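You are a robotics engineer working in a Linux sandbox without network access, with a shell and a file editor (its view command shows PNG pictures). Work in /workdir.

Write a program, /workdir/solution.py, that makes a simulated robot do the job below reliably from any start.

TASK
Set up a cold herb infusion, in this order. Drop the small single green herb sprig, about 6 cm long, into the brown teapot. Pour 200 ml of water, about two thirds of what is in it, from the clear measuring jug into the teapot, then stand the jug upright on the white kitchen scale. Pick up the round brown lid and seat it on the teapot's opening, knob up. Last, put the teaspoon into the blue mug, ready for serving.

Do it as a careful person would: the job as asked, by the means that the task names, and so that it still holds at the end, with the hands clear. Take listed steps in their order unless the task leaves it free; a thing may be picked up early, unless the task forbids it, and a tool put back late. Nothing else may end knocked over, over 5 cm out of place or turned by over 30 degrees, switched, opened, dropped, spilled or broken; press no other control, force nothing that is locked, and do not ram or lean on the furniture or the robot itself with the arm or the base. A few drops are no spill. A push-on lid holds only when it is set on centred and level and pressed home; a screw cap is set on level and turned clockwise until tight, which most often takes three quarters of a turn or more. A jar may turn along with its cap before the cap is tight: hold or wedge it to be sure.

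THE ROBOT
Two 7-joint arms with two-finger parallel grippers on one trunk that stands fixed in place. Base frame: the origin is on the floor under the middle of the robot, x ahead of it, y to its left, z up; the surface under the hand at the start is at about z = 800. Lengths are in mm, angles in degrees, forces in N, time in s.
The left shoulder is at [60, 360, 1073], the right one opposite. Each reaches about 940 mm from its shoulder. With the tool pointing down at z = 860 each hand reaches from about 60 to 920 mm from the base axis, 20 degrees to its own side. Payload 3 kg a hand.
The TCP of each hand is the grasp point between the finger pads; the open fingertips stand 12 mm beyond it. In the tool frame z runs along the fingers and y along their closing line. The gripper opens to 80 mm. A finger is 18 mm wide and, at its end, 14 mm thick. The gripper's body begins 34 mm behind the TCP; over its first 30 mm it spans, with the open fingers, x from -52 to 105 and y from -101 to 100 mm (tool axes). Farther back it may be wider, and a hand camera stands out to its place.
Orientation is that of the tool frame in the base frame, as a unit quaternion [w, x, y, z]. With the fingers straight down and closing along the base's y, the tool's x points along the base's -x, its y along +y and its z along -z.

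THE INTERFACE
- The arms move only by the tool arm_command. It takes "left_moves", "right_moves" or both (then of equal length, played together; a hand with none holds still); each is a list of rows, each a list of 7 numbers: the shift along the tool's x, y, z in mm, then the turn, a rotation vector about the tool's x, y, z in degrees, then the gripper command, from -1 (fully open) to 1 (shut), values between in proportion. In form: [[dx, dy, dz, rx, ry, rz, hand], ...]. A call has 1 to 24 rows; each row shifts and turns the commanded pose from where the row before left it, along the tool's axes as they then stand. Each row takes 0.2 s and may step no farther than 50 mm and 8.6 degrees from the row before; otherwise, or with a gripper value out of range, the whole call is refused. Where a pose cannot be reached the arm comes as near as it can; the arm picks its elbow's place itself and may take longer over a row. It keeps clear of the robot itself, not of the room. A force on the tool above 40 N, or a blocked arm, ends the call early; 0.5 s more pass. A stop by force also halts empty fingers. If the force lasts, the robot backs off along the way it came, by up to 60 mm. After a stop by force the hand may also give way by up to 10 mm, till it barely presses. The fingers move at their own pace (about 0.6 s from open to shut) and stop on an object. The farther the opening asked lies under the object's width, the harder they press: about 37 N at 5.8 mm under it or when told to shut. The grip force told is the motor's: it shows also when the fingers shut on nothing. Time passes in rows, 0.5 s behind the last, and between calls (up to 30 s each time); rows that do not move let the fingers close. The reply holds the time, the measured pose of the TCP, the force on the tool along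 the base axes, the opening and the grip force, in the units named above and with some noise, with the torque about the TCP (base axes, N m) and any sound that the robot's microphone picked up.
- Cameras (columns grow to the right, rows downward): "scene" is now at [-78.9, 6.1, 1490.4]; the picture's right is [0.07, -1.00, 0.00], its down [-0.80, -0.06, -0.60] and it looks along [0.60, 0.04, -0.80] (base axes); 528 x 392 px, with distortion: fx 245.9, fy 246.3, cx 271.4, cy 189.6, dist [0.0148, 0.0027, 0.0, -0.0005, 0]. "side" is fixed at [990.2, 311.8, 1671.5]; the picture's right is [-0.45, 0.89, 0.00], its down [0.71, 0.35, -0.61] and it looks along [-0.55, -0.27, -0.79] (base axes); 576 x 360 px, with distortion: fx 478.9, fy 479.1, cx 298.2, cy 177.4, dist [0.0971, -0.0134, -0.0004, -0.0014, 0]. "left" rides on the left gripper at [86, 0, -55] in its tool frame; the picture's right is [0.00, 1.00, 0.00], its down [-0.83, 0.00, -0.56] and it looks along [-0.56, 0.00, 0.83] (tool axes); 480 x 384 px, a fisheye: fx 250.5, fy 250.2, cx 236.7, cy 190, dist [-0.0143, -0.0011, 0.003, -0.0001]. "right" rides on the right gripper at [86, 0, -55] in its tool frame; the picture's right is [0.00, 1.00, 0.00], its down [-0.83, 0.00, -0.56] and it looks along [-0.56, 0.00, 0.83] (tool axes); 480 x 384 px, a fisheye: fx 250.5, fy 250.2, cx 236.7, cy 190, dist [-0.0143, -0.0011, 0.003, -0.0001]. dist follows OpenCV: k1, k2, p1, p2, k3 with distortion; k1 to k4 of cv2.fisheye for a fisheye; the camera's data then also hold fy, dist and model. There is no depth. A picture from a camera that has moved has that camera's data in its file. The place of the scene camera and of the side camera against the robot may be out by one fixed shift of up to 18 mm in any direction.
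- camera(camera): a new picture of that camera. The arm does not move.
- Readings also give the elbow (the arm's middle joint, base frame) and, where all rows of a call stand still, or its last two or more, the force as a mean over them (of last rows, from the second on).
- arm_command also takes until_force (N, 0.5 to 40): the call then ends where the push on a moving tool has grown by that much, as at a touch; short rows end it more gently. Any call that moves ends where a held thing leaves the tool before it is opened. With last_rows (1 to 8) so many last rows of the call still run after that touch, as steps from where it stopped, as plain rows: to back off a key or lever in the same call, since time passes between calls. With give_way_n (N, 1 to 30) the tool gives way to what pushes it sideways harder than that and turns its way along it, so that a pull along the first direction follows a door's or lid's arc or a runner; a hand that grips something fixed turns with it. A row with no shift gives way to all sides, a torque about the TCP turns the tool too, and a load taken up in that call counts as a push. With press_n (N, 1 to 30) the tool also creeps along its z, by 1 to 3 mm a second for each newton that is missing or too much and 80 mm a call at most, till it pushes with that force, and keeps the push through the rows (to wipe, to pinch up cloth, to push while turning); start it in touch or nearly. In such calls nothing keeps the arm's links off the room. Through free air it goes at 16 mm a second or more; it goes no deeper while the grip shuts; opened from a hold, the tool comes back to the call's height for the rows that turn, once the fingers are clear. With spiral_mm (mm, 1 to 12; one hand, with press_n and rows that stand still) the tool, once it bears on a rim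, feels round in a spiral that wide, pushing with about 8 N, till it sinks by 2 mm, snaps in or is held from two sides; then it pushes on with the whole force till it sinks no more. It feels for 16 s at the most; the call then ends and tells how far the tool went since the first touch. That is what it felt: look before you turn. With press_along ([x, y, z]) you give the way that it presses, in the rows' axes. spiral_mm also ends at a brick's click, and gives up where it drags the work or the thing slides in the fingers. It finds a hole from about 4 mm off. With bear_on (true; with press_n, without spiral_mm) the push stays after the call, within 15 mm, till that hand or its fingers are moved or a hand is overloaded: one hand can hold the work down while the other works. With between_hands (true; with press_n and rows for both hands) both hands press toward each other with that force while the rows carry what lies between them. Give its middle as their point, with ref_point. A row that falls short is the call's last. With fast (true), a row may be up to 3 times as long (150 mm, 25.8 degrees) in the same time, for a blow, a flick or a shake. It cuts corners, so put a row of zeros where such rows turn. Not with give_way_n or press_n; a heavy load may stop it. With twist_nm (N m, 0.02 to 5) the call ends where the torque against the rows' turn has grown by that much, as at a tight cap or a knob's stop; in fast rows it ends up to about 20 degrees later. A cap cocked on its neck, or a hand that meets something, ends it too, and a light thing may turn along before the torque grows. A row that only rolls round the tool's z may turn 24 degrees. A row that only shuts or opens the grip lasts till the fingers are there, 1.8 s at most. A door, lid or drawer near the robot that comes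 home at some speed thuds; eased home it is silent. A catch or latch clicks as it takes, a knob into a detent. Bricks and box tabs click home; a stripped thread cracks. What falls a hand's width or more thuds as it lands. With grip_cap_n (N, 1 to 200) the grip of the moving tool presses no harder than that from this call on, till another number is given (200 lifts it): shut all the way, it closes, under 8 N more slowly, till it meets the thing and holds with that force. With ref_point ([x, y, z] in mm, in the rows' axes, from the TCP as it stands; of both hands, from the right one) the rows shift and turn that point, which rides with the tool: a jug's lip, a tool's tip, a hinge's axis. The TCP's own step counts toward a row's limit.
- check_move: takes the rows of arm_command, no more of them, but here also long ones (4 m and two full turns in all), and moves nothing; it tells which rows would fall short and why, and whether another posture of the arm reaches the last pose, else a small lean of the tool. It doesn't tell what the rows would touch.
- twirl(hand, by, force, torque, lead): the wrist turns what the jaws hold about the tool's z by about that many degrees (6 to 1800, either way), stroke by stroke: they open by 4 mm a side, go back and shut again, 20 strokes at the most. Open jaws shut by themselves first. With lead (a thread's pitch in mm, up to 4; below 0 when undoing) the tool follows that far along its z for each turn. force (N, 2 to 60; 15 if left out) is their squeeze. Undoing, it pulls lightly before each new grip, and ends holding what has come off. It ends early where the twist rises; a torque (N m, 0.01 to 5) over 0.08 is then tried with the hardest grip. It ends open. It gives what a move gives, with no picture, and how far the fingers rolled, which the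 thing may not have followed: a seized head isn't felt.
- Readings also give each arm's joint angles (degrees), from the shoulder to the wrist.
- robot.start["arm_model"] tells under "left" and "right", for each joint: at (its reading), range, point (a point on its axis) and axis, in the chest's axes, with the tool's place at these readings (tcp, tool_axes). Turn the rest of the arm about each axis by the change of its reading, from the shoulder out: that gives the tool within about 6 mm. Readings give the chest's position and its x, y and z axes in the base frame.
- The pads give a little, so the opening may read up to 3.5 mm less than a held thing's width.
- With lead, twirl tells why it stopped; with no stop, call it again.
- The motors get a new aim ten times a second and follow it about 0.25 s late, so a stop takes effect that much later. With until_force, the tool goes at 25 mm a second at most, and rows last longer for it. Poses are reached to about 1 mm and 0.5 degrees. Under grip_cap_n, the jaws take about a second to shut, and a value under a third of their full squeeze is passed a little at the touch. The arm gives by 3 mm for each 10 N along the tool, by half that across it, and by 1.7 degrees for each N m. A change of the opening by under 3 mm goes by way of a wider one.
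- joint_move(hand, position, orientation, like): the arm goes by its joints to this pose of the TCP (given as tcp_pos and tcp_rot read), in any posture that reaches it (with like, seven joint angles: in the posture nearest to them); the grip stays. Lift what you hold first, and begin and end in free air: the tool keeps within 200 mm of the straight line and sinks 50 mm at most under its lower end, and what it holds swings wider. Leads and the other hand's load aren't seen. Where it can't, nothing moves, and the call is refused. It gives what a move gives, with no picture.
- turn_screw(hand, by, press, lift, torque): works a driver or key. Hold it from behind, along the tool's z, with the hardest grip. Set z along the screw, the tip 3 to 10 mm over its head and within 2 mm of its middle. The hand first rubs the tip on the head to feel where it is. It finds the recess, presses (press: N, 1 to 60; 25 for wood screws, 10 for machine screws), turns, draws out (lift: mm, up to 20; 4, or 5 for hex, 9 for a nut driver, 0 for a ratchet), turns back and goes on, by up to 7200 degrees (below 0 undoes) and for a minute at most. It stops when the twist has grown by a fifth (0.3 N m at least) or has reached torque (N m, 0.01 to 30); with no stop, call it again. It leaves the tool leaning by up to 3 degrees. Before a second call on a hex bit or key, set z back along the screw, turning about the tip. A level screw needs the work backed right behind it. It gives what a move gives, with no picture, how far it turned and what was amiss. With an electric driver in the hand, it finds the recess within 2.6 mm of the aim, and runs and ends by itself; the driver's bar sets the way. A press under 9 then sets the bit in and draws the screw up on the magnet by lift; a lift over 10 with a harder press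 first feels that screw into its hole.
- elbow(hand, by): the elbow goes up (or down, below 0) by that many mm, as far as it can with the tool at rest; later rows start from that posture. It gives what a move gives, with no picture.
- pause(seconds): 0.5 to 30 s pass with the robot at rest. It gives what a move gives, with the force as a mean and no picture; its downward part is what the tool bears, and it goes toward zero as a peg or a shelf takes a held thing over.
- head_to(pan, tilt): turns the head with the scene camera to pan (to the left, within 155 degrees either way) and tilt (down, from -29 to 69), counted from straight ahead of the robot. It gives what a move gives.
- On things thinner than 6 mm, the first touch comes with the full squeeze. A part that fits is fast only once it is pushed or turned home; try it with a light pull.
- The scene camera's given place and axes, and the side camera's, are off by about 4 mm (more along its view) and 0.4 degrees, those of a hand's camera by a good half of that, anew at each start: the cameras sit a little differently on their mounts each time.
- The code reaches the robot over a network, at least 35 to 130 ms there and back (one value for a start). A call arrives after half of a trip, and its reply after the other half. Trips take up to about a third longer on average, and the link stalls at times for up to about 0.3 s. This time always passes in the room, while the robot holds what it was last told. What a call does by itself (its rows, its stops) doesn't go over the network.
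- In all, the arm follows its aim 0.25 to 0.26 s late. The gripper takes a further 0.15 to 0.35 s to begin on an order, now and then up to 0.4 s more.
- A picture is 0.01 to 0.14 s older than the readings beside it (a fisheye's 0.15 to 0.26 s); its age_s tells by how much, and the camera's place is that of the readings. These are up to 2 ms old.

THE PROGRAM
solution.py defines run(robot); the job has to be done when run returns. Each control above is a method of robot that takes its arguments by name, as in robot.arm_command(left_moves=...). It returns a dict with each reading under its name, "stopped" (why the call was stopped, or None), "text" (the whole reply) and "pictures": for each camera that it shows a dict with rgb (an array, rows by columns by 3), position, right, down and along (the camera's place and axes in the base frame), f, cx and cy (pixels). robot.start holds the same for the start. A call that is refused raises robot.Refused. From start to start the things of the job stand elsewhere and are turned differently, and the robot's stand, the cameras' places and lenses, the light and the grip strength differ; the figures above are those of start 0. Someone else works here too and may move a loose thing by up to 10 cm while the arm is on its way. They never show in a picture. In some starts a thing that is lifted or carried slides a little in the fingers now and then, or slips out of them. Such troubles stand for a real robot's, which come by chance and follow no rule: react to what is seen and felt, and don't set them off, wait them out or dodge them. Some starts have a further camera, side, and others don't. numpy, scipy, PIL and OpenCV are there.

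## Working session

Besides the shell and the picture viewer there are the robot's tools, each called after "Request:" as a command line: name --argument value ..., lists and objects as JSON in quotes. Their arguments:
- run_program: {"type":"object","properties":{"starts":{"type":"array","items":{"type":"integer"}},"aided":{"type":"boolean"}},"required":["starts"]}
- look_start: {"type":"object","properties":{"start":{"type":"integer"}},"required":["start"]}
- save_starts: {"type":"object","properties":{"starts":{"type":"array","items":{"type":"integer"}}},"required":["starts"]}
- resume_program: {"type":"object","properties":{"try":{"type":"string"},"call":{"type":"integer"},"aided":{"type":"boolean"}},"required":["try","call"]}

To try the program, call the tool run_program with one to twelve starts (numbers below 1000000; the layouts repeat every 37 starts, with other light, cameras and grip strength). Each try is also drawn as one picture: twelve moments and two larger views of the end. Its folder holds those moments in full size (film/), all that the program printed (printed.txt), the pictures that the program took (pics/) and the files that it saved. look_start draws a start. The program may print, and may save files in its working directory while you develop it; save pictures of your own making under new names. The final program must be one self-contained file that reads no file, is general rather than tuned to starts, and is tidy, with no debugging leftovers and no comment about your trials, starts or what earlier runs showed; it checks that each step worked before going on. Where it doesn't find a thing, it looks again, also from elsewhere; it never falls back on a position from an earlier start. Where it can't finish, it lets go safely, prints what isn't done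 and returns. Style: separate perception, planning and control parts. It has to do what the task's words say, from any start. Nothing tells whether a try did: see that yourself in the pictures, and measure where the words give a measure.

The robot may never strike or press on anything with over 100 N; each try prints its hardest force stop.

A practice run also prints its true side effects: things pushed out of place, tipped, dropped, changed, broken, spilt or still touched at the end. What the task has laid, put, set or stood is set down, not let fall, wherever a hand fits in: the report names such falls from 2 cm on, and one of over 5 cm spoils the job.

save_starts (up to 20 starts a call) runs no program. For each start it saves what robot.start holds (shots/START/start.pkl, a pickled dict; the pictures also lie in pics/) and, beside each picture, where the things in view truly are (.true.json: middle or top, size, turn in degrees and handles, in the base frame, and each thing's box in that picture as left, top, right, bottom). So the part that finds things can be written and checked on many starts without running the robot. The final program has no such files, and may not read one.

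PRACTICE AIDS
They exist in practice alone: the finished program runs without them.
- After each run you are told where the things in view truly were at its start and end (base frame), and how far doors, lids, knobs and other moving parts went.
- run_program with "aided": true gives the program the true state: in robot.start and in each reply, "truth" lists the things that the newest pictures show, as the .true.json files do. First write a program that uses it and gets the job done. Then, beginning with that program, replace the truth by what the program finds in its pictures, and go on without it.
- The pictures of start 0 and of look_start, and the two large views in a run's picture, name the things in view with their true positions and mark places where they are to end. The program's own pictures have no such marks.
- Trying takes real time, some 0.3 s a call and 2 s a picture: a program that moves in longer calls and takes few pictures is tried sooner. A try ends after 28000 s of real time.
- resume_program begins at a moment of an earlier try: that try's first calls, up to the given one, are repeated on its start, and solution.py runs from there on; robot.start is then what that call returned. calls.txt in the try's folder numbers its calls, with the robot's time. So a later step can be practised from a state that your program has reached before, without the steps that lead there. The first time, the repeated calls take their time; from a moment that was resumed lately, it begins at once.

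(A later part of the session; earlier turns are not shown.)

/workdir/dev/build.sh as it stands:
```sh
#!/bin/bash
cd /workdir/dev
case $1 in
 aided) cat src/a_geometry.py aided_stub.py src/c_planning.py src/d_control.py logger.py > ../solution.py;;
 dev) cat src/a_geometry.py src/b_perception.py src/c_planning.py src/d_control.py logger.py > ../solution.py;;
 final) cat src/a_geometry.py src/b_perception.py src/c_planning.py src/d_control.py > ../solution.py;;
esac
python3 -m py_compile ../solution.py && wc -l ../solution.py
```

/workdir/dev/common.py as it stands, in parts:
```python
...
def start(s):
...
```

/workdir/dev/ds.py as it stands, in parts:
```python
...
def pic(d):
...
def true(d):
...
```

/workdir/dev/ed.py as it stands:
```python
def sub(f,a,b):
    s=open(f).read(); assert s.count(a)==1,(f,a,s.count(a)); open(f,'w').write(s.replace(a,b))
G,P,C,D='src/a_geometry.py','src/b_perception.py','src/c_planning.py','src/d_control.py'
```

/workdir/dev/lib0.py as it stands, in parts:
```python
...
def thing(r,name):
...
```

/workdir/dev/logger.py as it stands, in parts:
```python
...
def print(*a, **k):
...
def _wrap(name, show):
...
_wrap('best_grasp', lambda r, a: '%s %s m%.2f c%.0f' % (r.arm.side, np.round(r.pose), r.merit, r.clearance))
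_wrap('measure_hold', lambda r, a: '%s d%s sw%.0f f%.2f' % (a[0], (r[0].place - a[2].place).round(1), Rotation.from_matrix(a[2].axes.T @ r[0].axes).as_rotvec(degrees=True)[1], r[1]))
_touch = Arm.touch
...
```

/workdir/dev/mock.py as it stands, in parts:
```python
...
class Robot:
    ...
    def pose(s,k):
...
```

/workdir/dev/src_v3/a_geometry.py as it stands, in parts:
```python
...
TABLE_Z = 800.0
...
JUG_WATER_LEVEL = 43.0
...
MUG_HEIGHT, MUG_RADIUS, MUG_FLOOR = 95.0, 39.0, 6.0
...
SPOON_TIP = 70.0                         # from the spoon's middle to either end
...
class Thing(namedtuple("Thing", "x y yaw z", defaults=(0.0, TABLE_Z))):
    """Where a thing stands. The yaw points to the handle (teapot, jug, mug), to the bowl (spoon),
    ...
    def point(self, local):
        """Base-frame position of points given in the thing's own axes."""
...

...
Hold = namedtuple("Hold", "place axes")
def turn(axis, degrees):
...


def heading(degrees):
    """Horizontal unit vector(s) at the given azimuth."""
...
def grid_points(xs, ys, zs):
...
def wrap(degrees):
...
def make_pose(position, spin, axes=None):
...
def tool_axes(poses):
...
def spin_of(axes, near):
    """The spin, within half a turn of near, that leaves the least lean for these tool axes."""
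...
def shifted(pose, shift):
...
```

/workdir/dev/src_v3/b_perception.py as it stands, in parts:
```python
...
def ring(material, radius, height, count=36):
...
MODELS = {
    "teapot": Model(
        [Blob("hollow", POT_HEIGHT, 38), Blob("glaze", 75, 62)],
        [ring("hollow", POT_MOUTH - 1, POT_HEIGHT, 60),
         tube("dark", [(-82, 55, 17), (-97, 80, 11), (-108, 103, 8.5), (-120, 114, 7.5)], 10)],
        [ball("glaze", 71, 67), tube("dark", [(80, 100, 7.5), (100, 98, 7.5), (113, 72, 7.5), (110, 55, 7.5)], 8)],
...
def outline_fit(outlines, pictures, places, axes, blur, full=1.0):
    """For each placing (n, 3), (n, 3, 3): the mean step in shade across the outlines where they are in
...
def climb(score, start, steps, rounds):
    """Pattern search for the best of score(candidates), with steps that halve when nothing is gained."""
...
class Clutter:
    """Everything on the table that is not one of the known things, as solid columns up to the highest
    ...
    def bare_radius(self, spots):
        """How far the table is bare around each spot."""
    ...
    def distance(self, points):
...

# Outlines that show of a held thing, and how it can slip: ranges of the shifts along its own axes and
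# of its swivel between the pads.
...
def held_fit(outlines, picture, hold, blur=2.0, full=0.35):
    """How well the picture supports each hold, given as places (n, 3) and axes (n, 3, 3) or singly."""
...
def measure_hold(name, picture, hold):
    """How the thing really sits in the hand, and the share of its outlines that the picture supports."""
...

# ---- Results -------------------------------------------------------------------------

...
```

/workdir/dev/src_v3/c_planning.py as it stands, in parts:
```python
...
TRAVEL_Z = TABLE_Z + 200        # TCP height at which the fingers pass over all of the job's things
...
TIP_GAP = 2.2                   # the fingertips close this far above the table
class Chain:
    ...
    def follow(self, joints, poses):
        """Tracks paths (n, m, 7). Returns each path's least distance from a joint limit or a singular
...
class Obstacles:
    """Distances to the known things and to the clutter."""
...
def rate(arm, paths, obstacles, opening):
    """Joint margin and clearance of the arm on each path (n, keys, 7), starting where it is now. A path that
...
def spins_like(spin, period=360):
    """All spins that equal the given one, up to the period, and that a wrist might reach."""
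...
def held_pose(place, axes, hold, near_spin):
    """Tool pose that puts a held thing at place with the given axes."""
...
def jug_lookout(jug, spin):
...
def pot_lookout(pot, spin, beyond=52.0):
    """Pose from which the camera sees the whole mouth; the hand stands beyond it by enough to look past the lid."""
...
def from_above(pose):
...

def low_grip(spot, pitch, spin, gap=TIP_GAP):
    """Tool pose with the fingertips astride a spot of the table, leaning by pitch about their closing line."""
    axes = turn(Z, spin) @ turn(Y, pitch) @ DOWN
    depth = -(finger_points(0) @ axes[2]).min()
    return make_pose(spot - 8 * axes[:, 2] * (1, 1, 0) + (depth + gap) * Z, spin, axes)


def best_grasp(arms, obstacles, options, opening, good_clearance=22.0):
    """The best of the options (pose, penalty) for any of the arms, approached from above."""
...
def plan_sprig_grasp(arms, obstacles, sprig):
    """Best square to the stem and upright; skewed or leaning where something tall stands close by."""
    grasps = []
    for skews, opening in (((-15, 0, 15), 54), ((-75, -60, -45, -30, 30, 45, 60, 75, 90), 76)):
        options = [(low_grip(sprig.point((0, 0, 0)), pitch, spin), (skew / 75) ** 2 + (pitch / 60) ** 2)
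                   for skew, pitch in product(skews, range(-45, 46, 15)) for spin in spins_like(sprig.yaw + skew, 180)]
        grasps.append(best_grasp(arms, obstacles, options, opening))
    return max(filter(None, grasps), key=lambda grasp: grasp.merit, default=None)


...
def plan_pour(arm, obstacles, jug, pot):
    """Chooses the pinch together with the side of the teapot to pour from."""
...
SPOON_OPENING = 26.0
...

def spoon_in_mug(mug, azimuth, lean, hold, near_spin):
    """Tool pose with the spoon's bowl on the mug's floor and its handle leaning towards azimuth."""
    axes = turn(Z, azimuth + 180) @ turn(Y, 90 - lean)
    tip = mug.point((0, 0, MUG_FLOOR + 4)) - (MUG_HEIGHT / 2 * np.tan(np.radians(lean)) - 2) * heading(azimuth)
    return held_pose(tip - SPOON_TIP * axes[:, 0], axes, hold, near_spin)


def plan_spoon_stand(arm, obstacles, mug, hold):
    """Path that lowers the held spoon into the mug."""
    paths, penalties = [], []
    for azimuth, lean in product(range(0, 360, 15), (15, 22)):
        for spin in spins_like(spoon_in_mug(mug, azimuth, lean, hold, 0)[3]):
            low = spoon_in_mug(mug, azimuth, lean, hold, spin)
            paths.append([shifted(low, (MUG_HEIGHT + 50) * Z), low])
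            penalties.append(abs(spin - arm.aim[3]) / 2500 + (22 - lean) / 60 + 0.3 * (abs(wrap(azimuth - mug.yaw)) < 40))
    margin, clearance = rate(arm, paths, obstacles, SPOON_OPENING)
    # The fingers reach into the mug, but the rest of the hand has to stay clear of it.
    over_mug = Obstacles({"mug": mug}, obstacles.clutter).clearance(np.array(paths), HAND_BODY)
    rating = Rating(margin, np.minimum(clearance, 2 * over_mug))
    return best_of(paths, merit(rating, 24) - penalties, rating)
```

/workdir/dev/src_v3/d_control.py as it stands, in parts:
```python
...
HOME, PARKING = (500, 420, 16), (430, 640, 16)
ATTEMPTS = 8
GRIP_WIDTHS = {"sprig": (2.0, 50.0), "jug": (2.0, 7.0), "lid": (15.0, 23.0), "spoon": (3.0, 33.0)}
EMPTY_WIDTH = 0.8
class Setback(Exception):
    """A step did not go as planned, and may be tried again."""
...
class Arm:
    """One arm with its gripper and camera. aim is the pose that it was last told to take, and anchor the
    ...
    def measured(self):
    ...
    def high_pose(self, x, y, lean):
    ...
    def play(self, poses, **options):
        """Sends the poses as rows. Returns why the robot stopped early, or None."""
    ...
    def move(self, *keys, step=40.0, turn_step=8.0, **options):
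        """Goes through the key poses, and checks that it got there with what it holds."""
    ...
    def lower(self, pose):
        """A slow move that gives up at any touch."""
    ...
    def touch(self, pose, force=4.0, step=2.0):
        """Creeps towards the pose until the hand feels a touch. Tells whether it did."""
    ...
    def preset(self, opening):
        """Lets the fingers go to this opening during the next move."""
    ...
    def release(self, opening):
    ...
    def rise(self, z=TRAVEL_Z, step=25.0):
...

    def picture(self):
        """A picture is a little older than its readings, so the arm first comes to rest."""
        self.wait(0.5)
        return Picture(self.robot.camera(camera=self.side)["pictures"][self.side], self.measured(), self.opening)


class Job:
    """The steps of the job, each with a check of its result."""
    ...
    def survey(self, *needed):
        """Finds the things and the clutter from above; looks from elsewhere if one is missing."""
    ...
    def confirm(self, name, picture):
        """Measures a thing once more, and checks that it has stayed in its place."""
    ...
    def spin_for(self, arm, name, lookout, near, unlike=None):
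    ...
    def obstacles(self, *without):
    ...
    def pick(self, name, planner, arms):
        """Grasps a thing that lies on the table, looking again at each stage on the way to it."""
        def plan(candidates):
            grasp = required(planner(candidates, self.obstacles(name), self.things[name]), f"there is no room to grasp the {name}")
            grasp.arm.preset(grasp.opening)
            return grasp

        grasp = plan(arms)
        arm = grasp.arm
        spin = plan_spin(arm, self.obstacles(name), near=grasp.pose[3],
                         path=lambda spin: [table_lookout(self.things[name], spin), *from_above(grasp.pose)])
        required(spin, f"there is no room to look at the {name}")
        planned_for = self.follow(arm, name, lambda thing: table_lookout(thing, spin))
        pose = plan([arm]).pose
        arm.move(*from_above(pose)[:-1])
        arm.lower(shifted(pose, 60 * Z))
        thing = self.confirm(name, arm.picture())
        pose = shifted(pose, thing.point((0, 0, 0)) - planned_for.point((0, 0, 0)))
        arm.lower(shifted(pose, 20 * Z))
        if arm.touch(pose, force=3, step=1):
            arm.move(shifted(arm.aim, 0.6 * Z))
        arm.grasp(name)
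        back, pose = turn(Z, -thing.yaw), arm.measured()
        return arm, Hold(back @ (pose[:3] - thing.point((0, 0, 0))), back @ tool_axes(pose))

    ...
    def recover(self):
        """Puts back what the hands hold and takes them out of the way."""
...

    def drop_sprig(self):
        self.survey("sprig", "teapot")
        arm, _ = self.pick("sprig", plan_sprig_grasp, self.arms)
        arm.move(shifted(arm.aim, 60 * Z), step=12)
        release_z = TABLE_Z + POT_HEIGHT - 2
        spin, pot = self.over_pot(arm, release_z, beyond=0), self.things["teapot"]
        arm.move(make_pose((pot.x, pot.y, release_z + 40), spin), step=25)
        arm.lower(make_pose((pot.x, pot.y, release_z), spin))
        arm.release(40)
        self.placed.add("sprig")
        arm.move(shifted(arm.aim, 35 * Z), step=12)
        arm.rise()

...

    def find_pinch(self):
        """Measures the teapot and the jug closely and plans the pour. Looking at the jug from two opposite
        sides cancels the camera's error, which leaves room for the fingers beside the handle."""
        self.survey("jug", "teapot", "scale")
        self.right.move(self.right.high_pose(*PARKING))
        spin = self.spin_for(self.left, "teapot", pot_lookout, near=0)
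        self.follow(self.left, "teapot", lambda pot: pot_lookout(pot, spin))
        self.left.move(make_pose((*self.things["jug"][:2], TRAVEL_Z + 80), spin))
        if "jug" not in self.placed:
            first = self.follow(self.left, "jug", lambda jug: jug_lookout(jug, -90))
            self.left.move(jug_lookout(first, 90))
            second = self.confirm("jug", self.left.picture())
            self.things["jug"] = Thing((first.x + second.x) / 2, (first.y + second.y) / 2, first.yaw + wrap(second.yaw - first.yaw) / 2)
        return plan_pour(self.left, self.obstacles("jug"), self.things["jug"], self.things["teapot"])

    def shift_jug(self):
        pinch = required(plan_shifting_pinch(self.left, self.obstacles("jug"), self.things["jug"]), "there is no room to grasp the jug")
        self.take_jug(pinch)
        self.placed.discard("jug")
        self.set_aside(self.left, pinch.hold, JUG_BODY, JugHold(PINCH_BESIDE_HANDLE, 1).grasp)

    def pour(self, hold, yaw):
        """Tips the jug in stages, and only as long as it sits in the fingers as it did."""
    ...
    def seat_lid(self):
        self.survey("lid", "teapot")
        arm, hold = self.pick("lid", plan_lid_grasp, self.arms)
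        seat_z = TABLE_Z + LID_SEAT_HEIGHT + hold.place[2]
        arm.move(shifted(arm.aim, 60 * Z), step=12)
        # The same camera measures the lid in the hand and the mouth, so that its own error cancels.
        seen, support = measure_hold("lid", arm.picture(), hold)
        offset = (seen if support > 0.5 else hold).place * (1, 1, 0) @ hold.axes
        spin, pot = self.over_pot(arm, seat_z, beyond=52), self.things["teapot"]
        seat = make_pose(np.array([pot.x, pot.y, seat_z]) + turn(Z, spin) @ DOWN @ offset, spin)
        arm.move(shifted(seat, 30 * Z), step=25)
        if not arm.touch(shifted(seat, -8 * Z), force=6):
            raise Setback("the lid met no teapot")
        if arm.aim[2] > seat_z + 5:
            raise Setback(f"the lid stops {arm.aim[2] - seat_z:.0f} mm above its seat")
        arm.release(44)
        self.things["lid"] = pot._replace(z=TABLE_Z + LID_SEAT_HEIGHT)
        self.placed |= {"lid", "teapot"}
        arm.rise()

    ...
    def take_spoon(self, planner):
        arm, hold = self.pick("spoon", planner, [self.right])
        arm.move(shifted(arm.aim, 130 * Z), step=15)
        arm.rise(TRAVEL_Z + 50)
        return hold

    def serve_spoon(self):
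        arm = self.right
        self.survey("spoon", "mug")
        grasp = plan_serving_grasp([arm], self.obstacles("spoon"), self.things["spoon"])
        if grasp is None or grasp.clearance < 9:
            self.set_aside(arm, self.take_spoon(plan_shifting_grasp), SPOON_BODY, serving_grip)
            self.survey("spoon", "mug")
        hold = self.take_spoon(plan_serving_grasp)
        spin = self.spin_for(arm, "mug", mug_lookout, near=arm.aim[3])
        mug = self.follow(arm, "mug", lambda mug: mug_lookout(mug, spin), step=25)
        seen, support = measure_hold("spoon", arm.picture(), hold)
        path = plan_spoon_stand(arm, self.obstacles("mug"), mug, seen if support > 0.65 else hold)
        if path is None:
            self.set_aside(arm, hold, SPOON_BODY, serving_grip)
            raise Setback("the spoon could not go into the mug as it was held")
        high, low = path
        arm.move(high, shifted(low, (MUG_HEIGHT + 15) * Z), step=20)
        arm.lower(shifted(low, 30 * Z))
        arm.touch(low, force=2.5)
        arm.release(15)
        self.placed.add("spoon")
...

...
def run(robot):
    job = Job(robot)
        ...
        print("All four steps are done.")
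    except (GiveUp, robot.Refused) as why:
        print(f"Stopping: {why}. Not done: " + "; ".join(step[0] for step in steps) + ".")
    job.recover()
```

```bash
cd /workdir/dev
cat > exp_tip.py <<'E'
def run(robot):
    job=Job(robot); job.survey("sprig")
    arm=job.left; ob=job.obstacles()
    spots=grid_points(np.arange(430,620,10),np.arange(-50,300,10),(TABLE_Z+5,))
    s=spots[np.argmax(np.minimum(ob.distance(spots),150)+3*np.minimum(job.clutter.bare_radius(spots),60))]*(1,1,0)+TABLE_Z*Z
    for pitch in (0,15,-15,30,-30,45):
        opts=[(low_grip(s,pitch,spin,0),0) for spin in range(-120,121,15)]
        g=best_grasp([arm],ob,opts,54)
        if g is None: print('none',pitch); continue
        arm.preset(54); arm.move(*from_above(g.pose)[:-1]); arm.lower(shifted(g.pose,8*Z))
        out=[]
        for h in np.arange(3,-4.1,-.5):
            arm.play([shifted(g.pose,h*Z)]); f=arm.reading['left_wrist_force'][2]
            if abs(f)>3: break
        print('p',pitch,'nom%.1f'%g.pose[2],'h',h,'z',arm.reading['left_tcp_pos'][2],'F',f)
        arm.rise()
E
cat src/a_geometry.py src/b_perception.py src/c_planning.py src/d_control.py exp_tip.py logger.py | grep -v "^_wrap('best" > ../solution.py
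```

```text
(no output)
```

Request:
run_program --starts '[0]' --aided true

```text
start 0: the program ran to its end; ended at 173 s after 105 calls; force stops 0; side effects: none; picture: runs/022_start0/film.png
truly, at the start (base frame, mm): marjoram sprig middle [406.0, 168.0, 806.0], turned -180.0 degrees; teapot middle [646.0, -50.0, 859.0], turned 0.0 degrees; measuring jug middle [560.0, 122.0, 872.0], turned 87.0 degrees; kitchen scale pan top [528.0, 350.0, 818.0], turned -90.0 degrees; teapot lid middle [443.0, -35.0, 820.0], turned -173.0 degrees; teaspoon middle [496.0, -205.0, 807.0], turned -164.0 degrees; mug middle [483.0, -350.0, 847.0], turned 51.0 degrees; bottle cap middle [707.0, 355.0, 913.0], turned 3.0 degrees; lemon sign middle [794.0, 210.0, 928.0], turned -84.0 degrees; bottle cap middle [753.0, 299.0, 913.0], turned 162.0 degrees; dropper cap middle [705.0, 397.0, 875.0], turned -117.0 degrees; bottle cap middle [747.0, 341.0, 894.0], turned 108.0 degrees; dropper cap middle [745.0, 380.0, 875.0], turned 73.0 degrees; dropper cap middle [733.0, 422.0, 875.0], turned -134.0 degrees; dropper cap middle [795.0, 298.0, 875.0], turned 160.0 degrees; rose jar clasp middle [754.0, 112.0, 910.0], turned to 9.0 degrees (shut 184.0, open 9.0)
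truly, at the end (base frame, mm): marjoram sprig middle [406.0, 168.0, 806.0], turned -180.0 degrees; teapot middle [646.0, -50.0, 859.0], turned 0.0 degrees; measuring jug middle [560.0, 122.0, 872.0], turned 87.0 degrees; kitchen scale pan top [528.0, 350.0, 818.0], turned -90.0 degrees; teapot lid middle [443.0, -35.0, 820.0], turned -173.0 degrees; teaspoon middle [496.0, -205.0, 807.0], turned -164.0 degrees; mug middle [483.0, -350.0, 847.0], turned 51.0 degrees; kitchen scale tare button middle [424.0, 295.0, 819.0], slid to -0.0 (shut 0.0, open 2.0); rose jar clasp middle [754.0, 112.0, 910.0], turned to 9.0 degrees (shut 184.0, open 9.0); kitchen scale middle [510.0, 350.0, 809.0], turned -90.0 degrees; flour scoop middle [560.0, -505.0, 821.0], turned 174.0 degrees; bottle drawer middle [602.0, 110.0, 678.0], slid to 0.0 (shut 0.0, open 310.0); lemon sign middle [794.0, 210.0, 928.0], turned -84.0 degrees; bottle cap middle [753.0, 299.0, 913.0], turned 162.0 degrees; bottle cap middle [707.0, 355.0, 913.0], turned 3.0 degrees; rose sign middle [833.0, 122.0, 929.0], turned -90.0 degrees
truly, parts that move: rose jar clasp turns from 184 (shut) to 9 (open) degrees: 9 at the start, 9 to 9 on the way, 9 at the end; kitchen scale tare button slides from 0 (shut) to 2 (open) mm: -0 at the start, -0 to -0 on the way, -0 at the end; chamomile jar clasp turns from 184 (shut) to 9 (open) degrees: 9 at the start, 9 to 9 on the way, 9 at the end; lavender jar clasp turns from 184 (shut) to 9 (open) degrees: 9 at the start, 9 to 9 on the way, 9 at the end; bottle drawer slides from 0 (shut) to 310 (open) mm: 0 at the start, 0 to 0 on the way, 0 at the end
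p 0 nom812.0 h -0.5 z 812.3 F 3.1 | p 15 nom813.9 h -1.0 z 814.3 F 6.5 | p -15 nom813.9 h -0.5 z 814.3 F 3.1 | p 30 nom814.9 h -0.5 z 815.3 F 3.3 | p -30 nom814.9 h -1.0 z 814.9 F 7.3 | p 45 nom814.8 h -0.5 z 815.0 F 3.4
```

```bash
cd /workdir/dev; cat t5.py; cat ../runs/018_start1/out.txt | cut -c1-120 | head -20; python3 - <<'E'
import pickle
for run in ('018_start1','019_start12'):
    T=pickle.load(open(f'/workdir/runs/{run}/trace.pkl','rb')); st={}
    for n,m,c,r,t in T: st.update(t)
    print(run,{k:(v.get('centre',v.get('top')),v['yaw']) for k,v in st.items()})
    last=None
    for n,m,c,r,t in T:
        for s in ('left','right'):
            if r[s+'_grip_force']>10: print('  ',n,s,r[s+'_tcp_pos'],r[s+'_grip_width'],t.get('sprig',{}).get('centre'))
E
```

```text
exec(open('ds.py').read()); exec(open('src/d_control.py').read())
class R: pass
r=R(); r.start=pickle.load(open('../shots/1/start.pkl','rb'))
arms=[Arm(r,s) for s in('left','right')]
for a in arms: a.aim=a.home; a.reading=dict(a.reading); a.reading[a.side+'_joint angles']=a.home_joints
for run,L in logs('018_start1'):
    S=[d for d in L if d['tags'][1]=='survey'][8:16]
    T=true(S[-1]); c=Clutter([pic(d) for d in S],T)
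    for wo in (['sprig'],['sprig','jug']):
        g=plan_sprig_grasp(arms,Obstacles(T,c,wo),T['sprig']); print(wo,g and (g.arm.side,np.round(g.pose),g.merit,g.clearance))
# best_grasp left [452. 166. 814.  41.   0.   0.   0.] m1.81 c32
# best_grasp left [452. 166. 814.  26.   0.   0.   0.] m1.69 c30
# best_grasp left [452. 168. 814.  38.   0.   0.   0.] m1.82 c34
# best_grasp left [452. 168. 814.  23.   0.   0.   0.] m1.69 c30
# touch pick False 0.0
# grasp sprig 28.0 20.8
  [41] heard: thud
  [41] stopped in row 9 (left hand): the held thing left the tool; the commanded pose is now the 
Setback: the sprig is no longer in the hand.
# best_grasp None
# best_grasp None
Setback: there is no room to grasp the sprig.
# best_grasp None
# best_grasp None
Setback: there is no room to grasp the sprig.
# best_grasp None
# best_grasp None
Setback: there is no room to grasp the sprig.
# best_grasp None
# best_grasp None
018_start1 {'sprig': ([723.0, 57.0, 804.0], -63.0), 'teapot': ([646.0, 0.0, 859.0], 0.0), 'jug': ([625.0, 169.0, 872.0], 180.0), 'scale': ([528.0, 400.0, 818.0], -90.0), 'lid': ([414.0, -7.0, 820.0], 2.0), 'spoon': ([434.0, -205.0, 807.0], -84.0), 'mug': ([538.0, -278.0, 847.0], 53.0)}
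   38 left [450.4, 169.3, 813.7] 28.0 [448.0, 168.0, 806.0]
   39 left [450.9, 169.0, 873.6] 28.0 [448.0, 167.0, 866.0]
   40 left [452.8, 170.6, 1015.6] 28.0 [450.0, 169.0, 1008.0]
   41 left [644.6, 60.5, 1017.2] 0.0 [734.0, 64.0, 809.0]
   42 left [643.0, 63.6, 1116.5] 0.0 [723.0, 57.0, 804.0]
   43 left [500.5, 420.9, 1160.3] 0.0 [723.0, 57.0, 804.0]
019_start12 {'sprig': ([602.0, 191.0, 806.0], 86.0), 'teapot': ([696.0, 0.0, 859.0], 0.0), 'jug': ([526.0, 207.0, 872.0], -166.0), 'scale': ([578.0, 400.0, 818.0], -90.0), 'lid': ([485.0, -34.0, 820.0], -22.0), 'spoon': ([498.0, -263.0, 807.0], 31.0), 'mug': ([676.0, -264.0, 847.0], 54.0)}
   39 left [476.3, 75.0, 817.8] 27.1 [477.0, 76.0, 806.0]
   40 left [477.4, 75.1, 876.4] 27.1 [478.0, 76.0, 865.0]
   41 left [474.3, 75.9, 1016.1] 27.1 [475.0, 77.0, 1004.0]
   42 left [640.3, 20.5, 1015.3] 0.2 [602.0, 191.0, 806.0]
   43 left [640.3, 17.5, 1114.0] 0.2 [602.0, 191.0, 806.0]
   44 left [499.7, 420.2, 1159.8] 0.2 [602.0, 191.0, 806.0]
```

```bash
cd /workdir/dev; nproc; cat > t6.py <<'E'
exec(open('ds.py').read()); exec(open('src/d_control.py').read())
import sys
class R: pass
def setup(run,k=0):
    r=R(); r.start=pickle.load(open('../shots/%d/start.pkl'%(int(run.split('start')[1])%37),'rb'))
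    arms=[Arm(r,s) for s in('left','right')]
    for a in arms: a.aim=a.home; a.reading=dict(a.reading); a.reading[a.side+'_joint angles']=a.home_joints
    L=pickle.load(open(f'/workdir/runs/{run}/log.pkl','rb'))
    S=[d for d in L if d['tags'][1]=='survey'][8*k:8*k+8]
    T=true(S[-1]); return arms,T,Clutter([pic(d) for d in S],T)
def ext(arms,ob,s):
    options=[(low_grip(s.point((along,0,0)),pitch,spin),(skew/75)**2+(pitch/60)**2+abs(along)/40) for along,skew,pitch in product((-18,0,18),(-40,-20,0,20,40),range(-60,61,15)) for spin in spins_like(s.yaw+skew,180)]
    return best_grasp(arms,ob,options,44)
if __name__=='__main__':
  for run in ('018_start1','019_start12'):
    arms,T,c=setup(run,1)
    for wo in (['sprig'],['sprig','jug']):
      for f in (plan_sprig_grasp,ext):
        t=time.time(); g=f(arms,Obstacles(T,c,wo),T['sprig']); print(run,wo,f.__name__,g and (g.arm.side,np.round(g.pose),round(g.merit,2),round(g.clearance)),round(time.time()-t))
E
python3 t6.py
```

```text
2
018_start1 ['sprig'] plan_sprig_grasp None 1
018_start1 ['sprig'] ext None 2
018_start1 ['sprig', 'jug'] plan_sprig_grasp None 1
018_start1 ['sprig', 'jug'] ext ('left', array([ 716.,   77.,  817., -103.,   -0.,  -30.,    0.]), np.float64(-0.74), 2) 2
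019_start12 ['sprig'] plan_sprig_grasp None 1
019_start12 ['sprig'] ext None 2
019_start12 ['sprig', 'jug'] plan_sprig_grasp ('left', array([602., 191., 814., -94.,   0.,   0.,   0.]), np.float64(1.84), 48) 1
019_start12 ['sprig', 'jug'] ext ('left', array([602., 191., 814., -94.,   0.,   0.,   0.]), np.float64(1.84), 48) 2
```

```bash
cd /workdir/dev; diff -rq src src_v3; cat > t7.py <<'E'
exec(open('t6.py').read().split("if __name__")[0])
rng=np.random.default_rng(int(sys.argv[1]))
res=[]
for run in sys.argv[2:]:
    arms,T,c=setup(run,0)
    ob=Obstacles(T,c,['sprig']); ob2=Obstacles(T,c,['sprig','jug']); n=0
    while n<14:
        r=rng.uniform(80,200); a=rng.uniform(0,360); p=T['teapot'].point((0,0,0))+r*heading(a)
        s=Thing(p[0],p[1],rng.uniform(0,180))
        if ob.distance(s.point(grid_points((-25,0,25),(0,),(5,)))).min()<6: continue
        n+=1
        g1=plan_sprig_grasp(arms,ob,s); g2=g1 or ext(arms,ob,s); g3=g1 or plan_sprig_grasp(arms,ob2,s); g4=g2 or g3 or ext(arms,ob2,s)
        res.append([p[0]>T['teapot'].x]+[g is not None for g in (g1,g2,g3,g4)])
res=np.array(res); print('near side',(~res[:,0]).sum(),res[~res[:,0],1:].mean(0).round(2),'far side',res[:,0].sum(),res[res[:,0],1:].mean(0).round(2))
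E
(python3 t7.py 1 019_start1 019_start12 019_start16 019_start19 & python3 t7.py 2 019_start26 019_start28 019_start31 019_start35; wait)
```

```text
near side 33 [0.79 0.79 1.   1.  ] far side 23 [0.83 0.83 0.96 0.96]
near side 32 [0.72 0.75 0.94 0.94] far side 24 [0.67 0.75 0.88 0.88]
```

```bash
cd /workdir/dev; cat > e1.py <<'E'
exec(open('ed.py').read())
# ---- perception: things in the hand
s=open(P).read()
a=s.index("# Outlines that show of a held thing"); b=s.index("# ---- Results")
s=s[:a]+'''def held_fit(outlines, picture, hold, slips, blur, full):
    """How well the picture supports that the hand has the thing at each slip (n, 3) from the given hold."""
    axes = tool_axes(picture.pose) @ hold.axes.T
    places = picture.pose[:3] - (hold.place + slips) @ axes.T
    return outline_fit(outlines, [picture], places, np.tile(axes, (len(slips), 1, 1)), blur, full)


def lid_slip(picture, hold):
    """How far from the given hold the hand really has the lid; zero if the picture does not show it."""
    def fit(slips, blur=1.5, full=1.0):
        return held_fit(MODELS["lid"].sharp, picture, hold, slips, blur, full)

    slips = grid_points(range(-9, 10, 3), range(-6, 7, 3), range(-6, 7, 3))
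    best = slips[np.argmax(fit(slips, 3.5, 0.5) - np.linalg.norm(slips, axis=1) / 1000)]
    best = climb(fit, best, (1.5, 1.5, 1.5), 10)[0]
    return best if fit(best[None], 2.0, 0.35)[0] > 0.5 else np.zeros(3)


def jug_slide(picture, hold):
    """How far the full jug has slid down between the pads: its water then looks smaller."""
    slips = grid_points(range(-8, 9, 2), range(-8, 9, 2), range(-8, 37, 2))
    return slips[np.argmax(held_fit([ring("tint", 51.3, JUG_WATER_LEVEL, 48)], picture, hold, slips, 1.2, 0.06)), 2]


'''+s[b:]
open(P,'w').write(s)
# ---- planning
sub(C,'''    """Best square to the stem and upright; skewed or leaning where something tall stands close by."""
''','''    """Best square to the stem and upright; skewed or leaning where something tall stands close by.
    A leaning fingertip is low only at one corner, so that goes right down to the table."""
''')
sub(C,"low_grip(sprig.point((0, 0, 0)), pitch, spin), (skew","low_grip(sprig.point((0, 0, 0)), pitch, spin, 0 if pitch else TIP_GAP), (skew")
sub(C,"def low_grip(spot, pitch, spin, gap=TIP_GAP):","def low_grip(spot, pitch, spin, gap):")
s=open(C).read()
a=s.index("def spoon_in_mug("); b=s.index("    margin, clearance = rate(arm, paths, obstacles, SPOON_OPENING)")
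s=s[:a]+'''def spoon_path(mug, azimuth, lean, hold, near_spin):
    """Tool poses that bring the spoon's tip down over the middle of the mug's mouth and slide it to the floor,
    with the handle leaning towards azimuth."""
    axes = turn(Z, azimuth + 180) @ turn(Y, 90 - lean)
    aside = (MUG_HEIGHT / 2 * np.tan(np.radians(lean)) - 2) * heading(azimuth)
    tips = mug.point((0, 0, MUG_HEIGHT + 55)), mug.point((0, 0, MUG_HEIGHT + 12)), mug.point((0, 0, MUG_FLOOR + 4)) - aside
    return [held_pose(tip - SPOON_TIP * axes[:, 0], axes, hold, near_spin) for tip in tips]


def plan_spoon_stand(arm, obstacles, mug, hold):
    """The best of the paths that lower the held spoon into the mug."""
    paths, penalties = [], []
    for azimuth, lean in product(range(0, 360, 15), (15, 22)):
        for spin in spins_like(spoon_path(mug, azimuth, lean, hold, 0)[0][3]):
            paths.append(spoon_path(mug, azimuth, lean, hold, spin))
            penalties.append(abs(spin - arm.aim[3]) / 2500 + (22 - lean) / 60 + 0.3 * (abs(wrap(azimuth - mug.yaw)) < 40))
'''+s[b:]
open(C,'w').write(s)
# ---- control
sub(D,'"spoon": (3.0, 33.0)','"spoon": (1.2, 33.0)')
sub(D,'''        if arm.touch(pose, force=3, step=1):
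''','''        if arm.touch(shifted(pose, 4 * Z), force=3, step=1) or arm.touch(pose, force=3, step=0.5):
''')
sub(D,"back, pose = turn(Z, -thing.yaw), arm.measured()","back, pose = turn(Z, -planned_for.yaw), arm.measured()")
sub(D,'''    def drop_sprig(self):
        self.survey("sprig", "teapot")
''','''    def jug_blocks_sprig(self):
        def room(*without):
            grasp = plan_sprig_grasp(self.arms, self.obstacles("sprig", *without), self.things["sprig"])
            return grasp.clearance if grasp else 0

        return room() < 3 < room("jug")

    def drop_sprig(self):
        self.survey("sprig", "teapot")
        if self.jug_blocks_sprig():
            self.right.park()
            self.measure_jug()
            self.shift_jug()
            self.survey("sprig", "teapot")
''')
sub(D,'''    def picture(self):
''','''    def park(self):
        """From home further out, so that the other arm has the whole table."""
        self.move(self.high_pose(*PARKING))

    def picture(self):
''')
s=open(D).read()
a=s.index("    def find_pinch(self):"); b=s.index("    def shift_jug(self):")
s=s[:a]+'''    def measure_jug(self):
        """Looking at the jug from two opposite sides cancels the camera's error, which leaves room for the
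        fingers beside the handle."""
        first = self.follow(self.left, "jug", lambda jug: jug_lookout(jug, -90))
        self.left.move(jug_lookout(first, 90))
        second = self.confirm("jug", self.left.picture())
        self.things["jug"] = Thing((first.x + second.x) / 2, (first.y + second.y) / 2, first.yaw + wrap(second.yaw - first.yaw) / 2)

    def find_pinch(self):
        """Measures the teapot and the jug closely and plans the pour."""
        self.survey("jug", "teapot", "scale")
        self.right.park()
        spin = self.spin_for(self.left, "teapot", pot_lookout, near=0)
        self.follow(self.left, "teapot", lambda pot: pot_lookout(pot, spin))
        self.left.move(make_pose((*self.things["jug"][:2], TRAVEL_Z + 80), spin))
        if "jug" not in self.placed:
            self.measure_jug()
        return plan_pour(self.left, self.obstacles("jug"), self.things["jug"], self.things["teapot"])

'''+s[b:]
open(D,'w').write(s)
sub(D,'''        seen, support = measure_hold("lid", arm.picture(), hold)
        offset = (seen if support > 0.5 else hold).place * (1, 1, 0) @ hold.axes
''','''        offset = (hold.place + lid_slip(arm.picture(), hold)) * (1, 1, 0) @ hold.axes
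''')
sub(D,'''        arm.rise(TRAVEL_Z + 50)
        return hold
''','''        arm.rise(TRAVEL_Z + 30)
        return Hold(hold.place * (1, 0, 1), hold.axes)      # the fingers have centred it
''')
sub(D,'''        seen, support = measure_hold("spoon", arm.picture(), hold)
        path = plan_spoon_stand(arm, self.obstacles("mug"), mug, seen if support > 0.65 else hold)
''','''        path = plan_spoon_stand(arm, self.obstacles("mug"), mug, hold)
''')
sub(D,'''        high, low = path
        arm.move(high, shifted(low, (MUG_HEIGHT + 15) * Z), step=20)
        arm.lower(shifted(low, 30 * Z))
        arm.touch(low, force=2.5)
''','''        high, entry, low = path
        arm.move(high, entry, step=20)
        if arm.touch(low, force=2.5, step=3) and arm.aim[2] > low[2] + 10:
            raise Setback(f"the spoon stops {arm.aim[2] - low[2]:.0f} mm above the mug's floor")
''')
sub(D,'''    except (GiveUp, robot.Refused) as why:
''','''    except Exception as why:        # whatever stops the job, the hands still let go safely
''')
sub('logger.py',[l for l in open('logger.py').read().split('\n') if l.startswith("_wrap('measure_hold'")][0],"_wrap('lid_slip', lambda r, a: r.round(1))")
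E
python3 e1.py && ./build.sh dev; grep -n "measure_hold\|jug_slide" mock.py; grep -h "touch serve_spoon" ../runs/01[89]_*/out.txt | tr '\n' ';'
```

```text
1658 ../solution.py
42:    global print,locate,Picture,StereoPair,Clutter,measure_hold,sprig_is_in,mouth_is_shut,spoon_is_in,read_scale
54:    measure_hold=lambda n,p,h:(h,1); globals()["jug_slide"]=lambda *a:0; sprig_is_in=mouth_is_shut=spoon_is_in=lambda *a:True; read_scale=lambda *a:260
# touch serve_spoon False 0.0;# touch serve_spoon False 0.0;# touch serve_spoon False 0.0;# touch serve_spoon False 0.0;# touch serve_spoon False 0.0;# touch serve_spoon False 0.0;# touch serve_spoon False 0.0;# touch serve_spoon False 0.0;# touch serve_spoon False 0.0;# touch serve_spoon False 0.0;# touch serve_spoon False 0.0;# touch serve_spoon True 15.3;# touch serve_spoon False 0.0;
```

```bash
cd /workdir/dev; sed -i 's/Clutter,measure_hold,/Clutter,lid_slip,/; s/measure_hold=lambda n,p,h:(h,1);/lid_slip=lambda p,h:np.zeros(3);/' mock.py; cat > exp_sprig.py <<'E'
def run(robot):
    job=Job(robot); job.survey("sprig")
    res=[]
    for pitch,skew in ((15,0),(-15,15),(15,45),(-15,-30),(30,0),(15,-60),(-30,30),(45,0),(-15,0),(15,30),(0,60),(15,90)):
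        def planner(arms,ob,s):
            options=[(low_grip(s.point((0,0,0)),pitch,spin,0 if pitch else TIP_GAP),0) for spin in spins_like(s.yaw+skew,180)]
            return best_grasp(arms,ob,options,54 if abs(skew)<20 else 76)
        try:
            arm,_=job.pick("sprig",planner,[job.left]); z=arm.measured()[2]; w=arm.opening
            arm.move(shifted(arm.aim,30*Z),step=12); arm.lower(shifted(arm.load.rest,3*Z)); arm.release(arm.load.opening); arm.rise()
            res.append('p%d s%d z%.1f w%.0f'%(pitch,skew,z,w))
        except Setback as e:
            res.append('p%d s%d %s'%(pitch,skew,str(e)[-28:])); job.recover()
            if 'room' not in str(e): job.survey("sprig")
    print('; '.join(res))
E
cat src/a_geometry.py src/b_perception.py src/c_planning.py src/d_control.py exp_sprig.py logger.py > ../solution.py
```

```text
(no output)
```

Request:
run_program --starts '[0,3]' --aided true

```text
start 0: the program ran to its end; ended at 373 s after 217 calls; force stops 2, the hardest at 40 N; side effects: none; picture: runs/023_start0/film.png
truly, at the start (base frame, mm): marjoram sprig middle [406.0, 168.0, 806.0], turned -180.0 degrees; teapot middle [646.0, -50.0, 859.0], turned 0.0 degrees; measuring jug middle [560.0, 122.0, 872.0], turned 87.0 degrees; kitchen scale pan top [528.0, 350.0, 818.0], turned -90.0 degrees; teapot lid middle [443.0, -35.0, 820.0], turned -173.0 degrees; teaspoon middle [496.0, -205.0, 807.0], turned -164.0 degrees; mug middle [483.0, -350.0, 847.0], turned 51.0 degrees; bottle cap middle [707.0, 355.0, 913.0], turned 3.0 degrees; lemon sign middle [794.0, 210.0, 928.0], turned -84.0 degrees; bottle cap middle [753.0, 299.0, 913.0], turned 162.0 degrees; dropper cap middle [705.0, 397.0, 875.0], turned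 -117.0 degrees; bottle cap middle [747.0, 341.0, 894.0], turned 108.0 degrees; dropper cap middle [745.0, 380.0, 875.0], turned 73.0 degrees; dropper cap middle [733.0, 422.0, 875.0], turned -134.0 degrees; dropper cap middle [795.0, 298.0, 875.0], turned 160.0 degrees; rose jar clasp middle [754.0, 112.0, 910.0], turned to 9.0 degrees (shut 184.0, open 9.0)
truly, at the end (base frame, mm): marjoram sprig middle [428.0, 126.0, 806.0], turned -167.0 degrees; teapot middle [646.0, -50.0, 859.0], turned 0.0 degrees; measuring jug middle [560.0, 122.0, 872.0], turned 87.0 degrees; kitchen scale pan top [528.0, 350.0, 818.0], turned -90.0 degrees; teapot lid middle [443.0, -35.0, 820.0], turned -173.0 degrees; teaspoon middle [496.0, -205.0, 807.0], turned -164.0 degrees; mug middle [483.0, -350.0, 847.0], turned 51.0 degrees; bottle cap middle [707.0, 355.0, 913.0], turned 3.0 degrees; dropper cap middle [705.0, 397.0, 875.0], turned -117.0 degrees; dropper cap middle [733.0, 422.0, 875.0], turned -134.0 degrees; kitchen scale middle [510.0, 350.0, 809.0], turned -90.0 degrees; dropper cap middle [745.0, 380.0, 875.0], turned 73.0 degrees; flour scoop middle [560.0, -505.0, 821.0], turned 174.0 degrees; bottle cap middle [747.0, 341.0, 894.0], turned 108.0 degrees; kitchen scale tare button middle [424.0, 295.0, 819.0], slid to -0.0 (shut 0.0, open 2.0); bottle cap middle [753.0, 299.0, 913.0], turned 162.0 degrees
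truly, parts that move: rose jar clasp turns from 184 (shut) to 9 (open) degrees: 9 at the start, 9 to 9 on the way, 9 at the end; kitchen scale tare button slides from 0 (shut) to 2 (open) mm: -0 at the start, -0 to -0 on the way, -0 at the end; chamomile jar clasp turns from 184 (shut) to 9 (open) degrees: 9 at the start, 9 to 9 on the way, 9 at the end; lavender jar clasp turns from 184 (shut) to 9 (open) degrees: 9 at the start, 9 to 9 on the way, 9 at the end; bottle drawer slides from 0 (shut) to 310 (open) mm: 0 at the start, 0 to 0 on the way, 0 at the end
p15 s0 z814.3 w26; p-15 s15 z814.3 w27; p15 s45 rig is no longer in the hand; p-15 s-30 s no room to grasp the sprig; p30 s0 z815.9 w27; p15 s-60 rig is no longer in the hand; p-30 s30 s no room to grasp the sprig; p45 s0 z815.1 w27; p-15 s0 s no room to grasp the sprig; p15 s30 e sprig: they shut to 0.0 mm; p0 s60 s no room to grasp the sprig; p15 s90 s no room to grasp the sprig

start 3: the program ran to its end; ended at 350 s after 208 calls; force stops 2, the hardest at 40 N; side effects: none; picture: runs/023_start3/film.png
truly, at the start (base frame, mm): marjoram sprig middle [468.0, 238.0, 806.0], turned -51.0 degrees; teapot middle [696.0, 0.0, 859.0], turned 0.0 degrees; measuring jug middle [663.0, 209.0, 872.0], turned -8.0 degrees; kitchen scale pan top [578.0, 400.0, 818.0], turned -90.0 degrees; teapot lid middle [495.0, -33.0, 820.0], turned -179.0 degrees; teaspoon middle [660.0, -194.0, 807.0], turned -115.0 degrees; mug middle [523.0, -233.0, 847.0], turned 119.0 degrees; kitchen scale tare button middle [474.0, 345.0, 819.0], slid to -0.0 (shut 0.0, open 2.0); kitchen scale middle [560.0, 400.0, 809.0], turned -90.0 degrees; bottle cap middle [758.0, 405.0, 913.0], turned 3.0 degrees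; lemon sign middle [844.0, 260.0, 928.0], turned -84.0 degrees
truly, at the end (base frame, mm): marjoram sprig middle [551.0, 175.0, 806.0], turned 38.0 degrees; teapot middle [696.0, 0.0, 859.0], turned 0.0 degrees; measuring jug middle [663.0, 209.0, 872.0], turned -8.0 degrees; kitchen scale pan top [578.0, 400.0, 818.0], turned -90.0 degrees; teapot lid middle [495.0, -33.0, 820.0], turned -179.0 degrees; teaspoon middle [660.0, -194.0, 807.0], turned -115.0 degrees; mug middle [523.0, -233.0, 847.0], turned 119.0 degrees; kitchen scale tare button middle [474.0, 345.0, 819.0], slid to -0.0 (shut 0.0, open 2.0); kitchen scale middle [560.0, 400.0, 809.0], turned -90.0 degrees; bottle cap middle [758.0, 405.0, 913.0], turned 3.0 degrees; flour scoop middle [610.0, -455.0, 821.0], turned 174.0 degrees; dropper cap middle [755.0, 447.0, 875.0], turned -117.0 degrees; dropper cap middle [783.0, 472.0, 875.0], turned -134.0 degrees; dropper cap middle [795.0, 430.0, 875.0], turned 73.0 degrees; bottle cap middle [803.0, 349.0, 913.0], turned 162.0 degrees; bottle cap middle [797.0, 391.0, 894.0], turned 108.0 degrees
truly, parts that move: kitchen scale tare button slides from 0 (shut) to 2 (open) mm: -0 at the start, -0 to -0 on the way, -0 at the end; rose jar clasp turns from 184 (shut) to 9 (open) degrees: 9 at the start, 9 to 9 on the way, 9 at the end; chamomile jar clasp turns from 184 (shut) to 9 (open) degrees: 9 at the start, 9 to 9 on the way, 9 at the end; rose jar lid turns from 0 (shut) to 221 (open) degrees: 221 at the start, 221 to 221 on the way, 221 at the end; bottle drawer slides from 0 (shut) to 310 (open) mm: 0 at the start, 0 to 0 on the way, 0 at the end
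p15 s0 z815.4 w26; p-15 s15 e sprig: they shut to 0.1 mm; p15 s45 z815.3 w27; p-15 s-30 z814.2 w26; p30 s0 s no room to grasp the sprig; p15 s-60 e sprig: they shut to 0.0 mm; p-30 s30 s no room to grasp the sprig; p45 s0 s no room to grasp the sprig; p-15 s0 s no room to grasp the sprig; p15 s30 s no room to grasp the sprig; p0 s60 e sprig: they shut to 0.1 mm; p15 s90 s no room to grasp the sprig
```

```bash
cd /workdir/dev; cat > s3.py <<'E'
import pickle,sys,glob,numpy as np
exec(open('src/a_geometry.py').read())
for run in sorted(sum([glob.glob(f'/workdir/runs/{p}') for p in sys.argv[1:]],[])):
    try: T=pickle.load(open(run+'/trace.pkl','rb'))
    except FileNotFoundError: continue
    st=None
    for i,(n,m,c,r,t) in enumerate(T[:-1]):
        if 'sprig' in t: st=t['sprig']
        n2,m2,c2,r2,t2=T[i+1]
        for s in('left','right'):
            if st and r[s+'_tcp_pos'][2]<822 and r[s+'_grip_width']>50 and r2[s+'_grip_width']<45:
                w,x,y,z=r[s+'_tcp_rot'];A=Rotation.from_quat([x,y,z,w]).as_matrix()
                p=np.array(r[s+'_tcp_pos']); sp=spin_of(A,0); B=turn(Z,sp)
                loc=lambda q:((np.array(q['centre'])-p-8*A[:,2])@B)[:2].round()
                pitch=np.degrees(np.arcsin(-(A[:,2]@B)[0]))
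                s2=t2.get('sprig',st)
                print(run[-11:],n,'pitch%4.0f skew%5.0f'%(pitch,wrap(st['yaw']-sp)),'off',loc(st),'z%.1f>%.1f'%(p[2],r2[s+'_tcp_pos'][2]),'F%.0f'%r2[s+'_wrist_force'][2],'w%.1f'%r2[s+'_grip_width'],'g%.0f'%r2[s+'_grip_force'],'| after',loc(s2),s2['centre'][2],'sk%.0f'%wrap(s2['yaw']-sp),'tilt',s2.get('tilt'),'next w',T[min(i+2,len(T)-1)][3][s+'_grip_width'], (r2.get('stopped') or '')[:25])
E
python3 s3.py '023_*'; python3 -c "
import json,glob
for t in json.load(open(glob.glob('/workdir/shots/0/pics/*left*.true.json')[0])) if 1 else []:
    pass
" 2>/dev/null; python3 - <<'E'
import pickle
T=pickle.load(open('/workdir/runs/023_start0/trace.pkl','rb'))
print([t['sprig'] for n,m,c,r,t in T if 'sprig' in t][0])
E
```

```text
/023_start0 39 pitch  15 skew  177 off [ 2. -1.] z814.2>814.3 F-1 w26.5 g37 | after [ 2. -0.] 806.0 sk177 tilt 2 next w 26.5 
/023_start0 54 pitch -15 skew  -18 off [-4.  3.] z814.3>814.3 F1 w26.9 g37 | after [-9.  0.] 806.0 sk0 tilt 3 next w 26.9 
/023_start0 70 pitch  15 skew  -48 off [0. 3.] z815.2>823.5 F6 w3.2 g2 | after [-8.  9.] 806.0 sk-14 tilt 3 next w 0.0 stopped in row 1 (left ha
/023_start0 111 pitch  30 skew   -1 off [-3.  1.] z815.9>815.9 F0 w26.6 g37 | after [-3. -0.] 806.0 sk0 tilt 0 next w 26.6 
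/023_start0 127 pitch  15 skew -123 off [1. 2.] z815.4>822.1 F3 w5.7 g0 | after [-2. -7.] 806.0 sk-156 tilt 1 next w 0.2 stopped in row 1 (left ha
/023_start0 168 pitch  45 skew   -3 off [-2.  3.] z815.1>815.1 F0 w26.9 g36 | after [-2. -0.] 806.0 sk-4 tilt 0 next w 26.9 
/023_start0 186 pitch  15 skew  -37 off [24. 49.] z820.1>820.3 F-0 w0.0 g29 | after [24. 46.] 806.0 sk-39 tilt 3 next w 76.3 
/023_start3 39 pitch  15 skew   -2 off [-1.  1.] z815.4>815.4 F-0 w26.5 g35 | after [-1.  1.] 806.0 sk-2 tilt 1 next w 26.5 
/023_start3 55 pitch -15 skew  -18 off [1. 4.] z815.5>822.7 F3 w0.1 g27 | after [7. 5.] 806.0 sk7 tilt 0 next w 54.3 stopped in row 3 (left ha
/023_start3 97 pitch  15 skew  -47 off [2. 5.] z815.2>815.3 F0 w26.6 g35 | after [12.  1.] 809.0 sk-5 tilt 12 next w 26.6 
/023_start3 112 pitch -15 skew   28 off [1. 1.] z814.2>814.2 F0 w26.5 g35 | after [8. 0.] 808.0 sk-3 tilt 3 next w 26.5 
/023_start3 136 pitch  15 skew -123 off [7. 1.] z815.3>815.4 F2 w0.0 g27 | after [-32.   0.] 806.0 sk175 tilt 0 next w 76.3 
/023_start3 177 pitch   0 skew  -63 off [4. 6.] z813.1>813.1 F-1 w0.1 g27 | after [58. 13.] 806.0 sk48 tilt 3 next w 76.0 
{'name': 'marjoram sprig', 'centre': [406.0, 168.0, 806.0], 'size': [61.0, 29.0, 11.0], 'yaw': -180.0, 'tilt': 3, 'foot_top_z': [798.0, 813.0]}
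```

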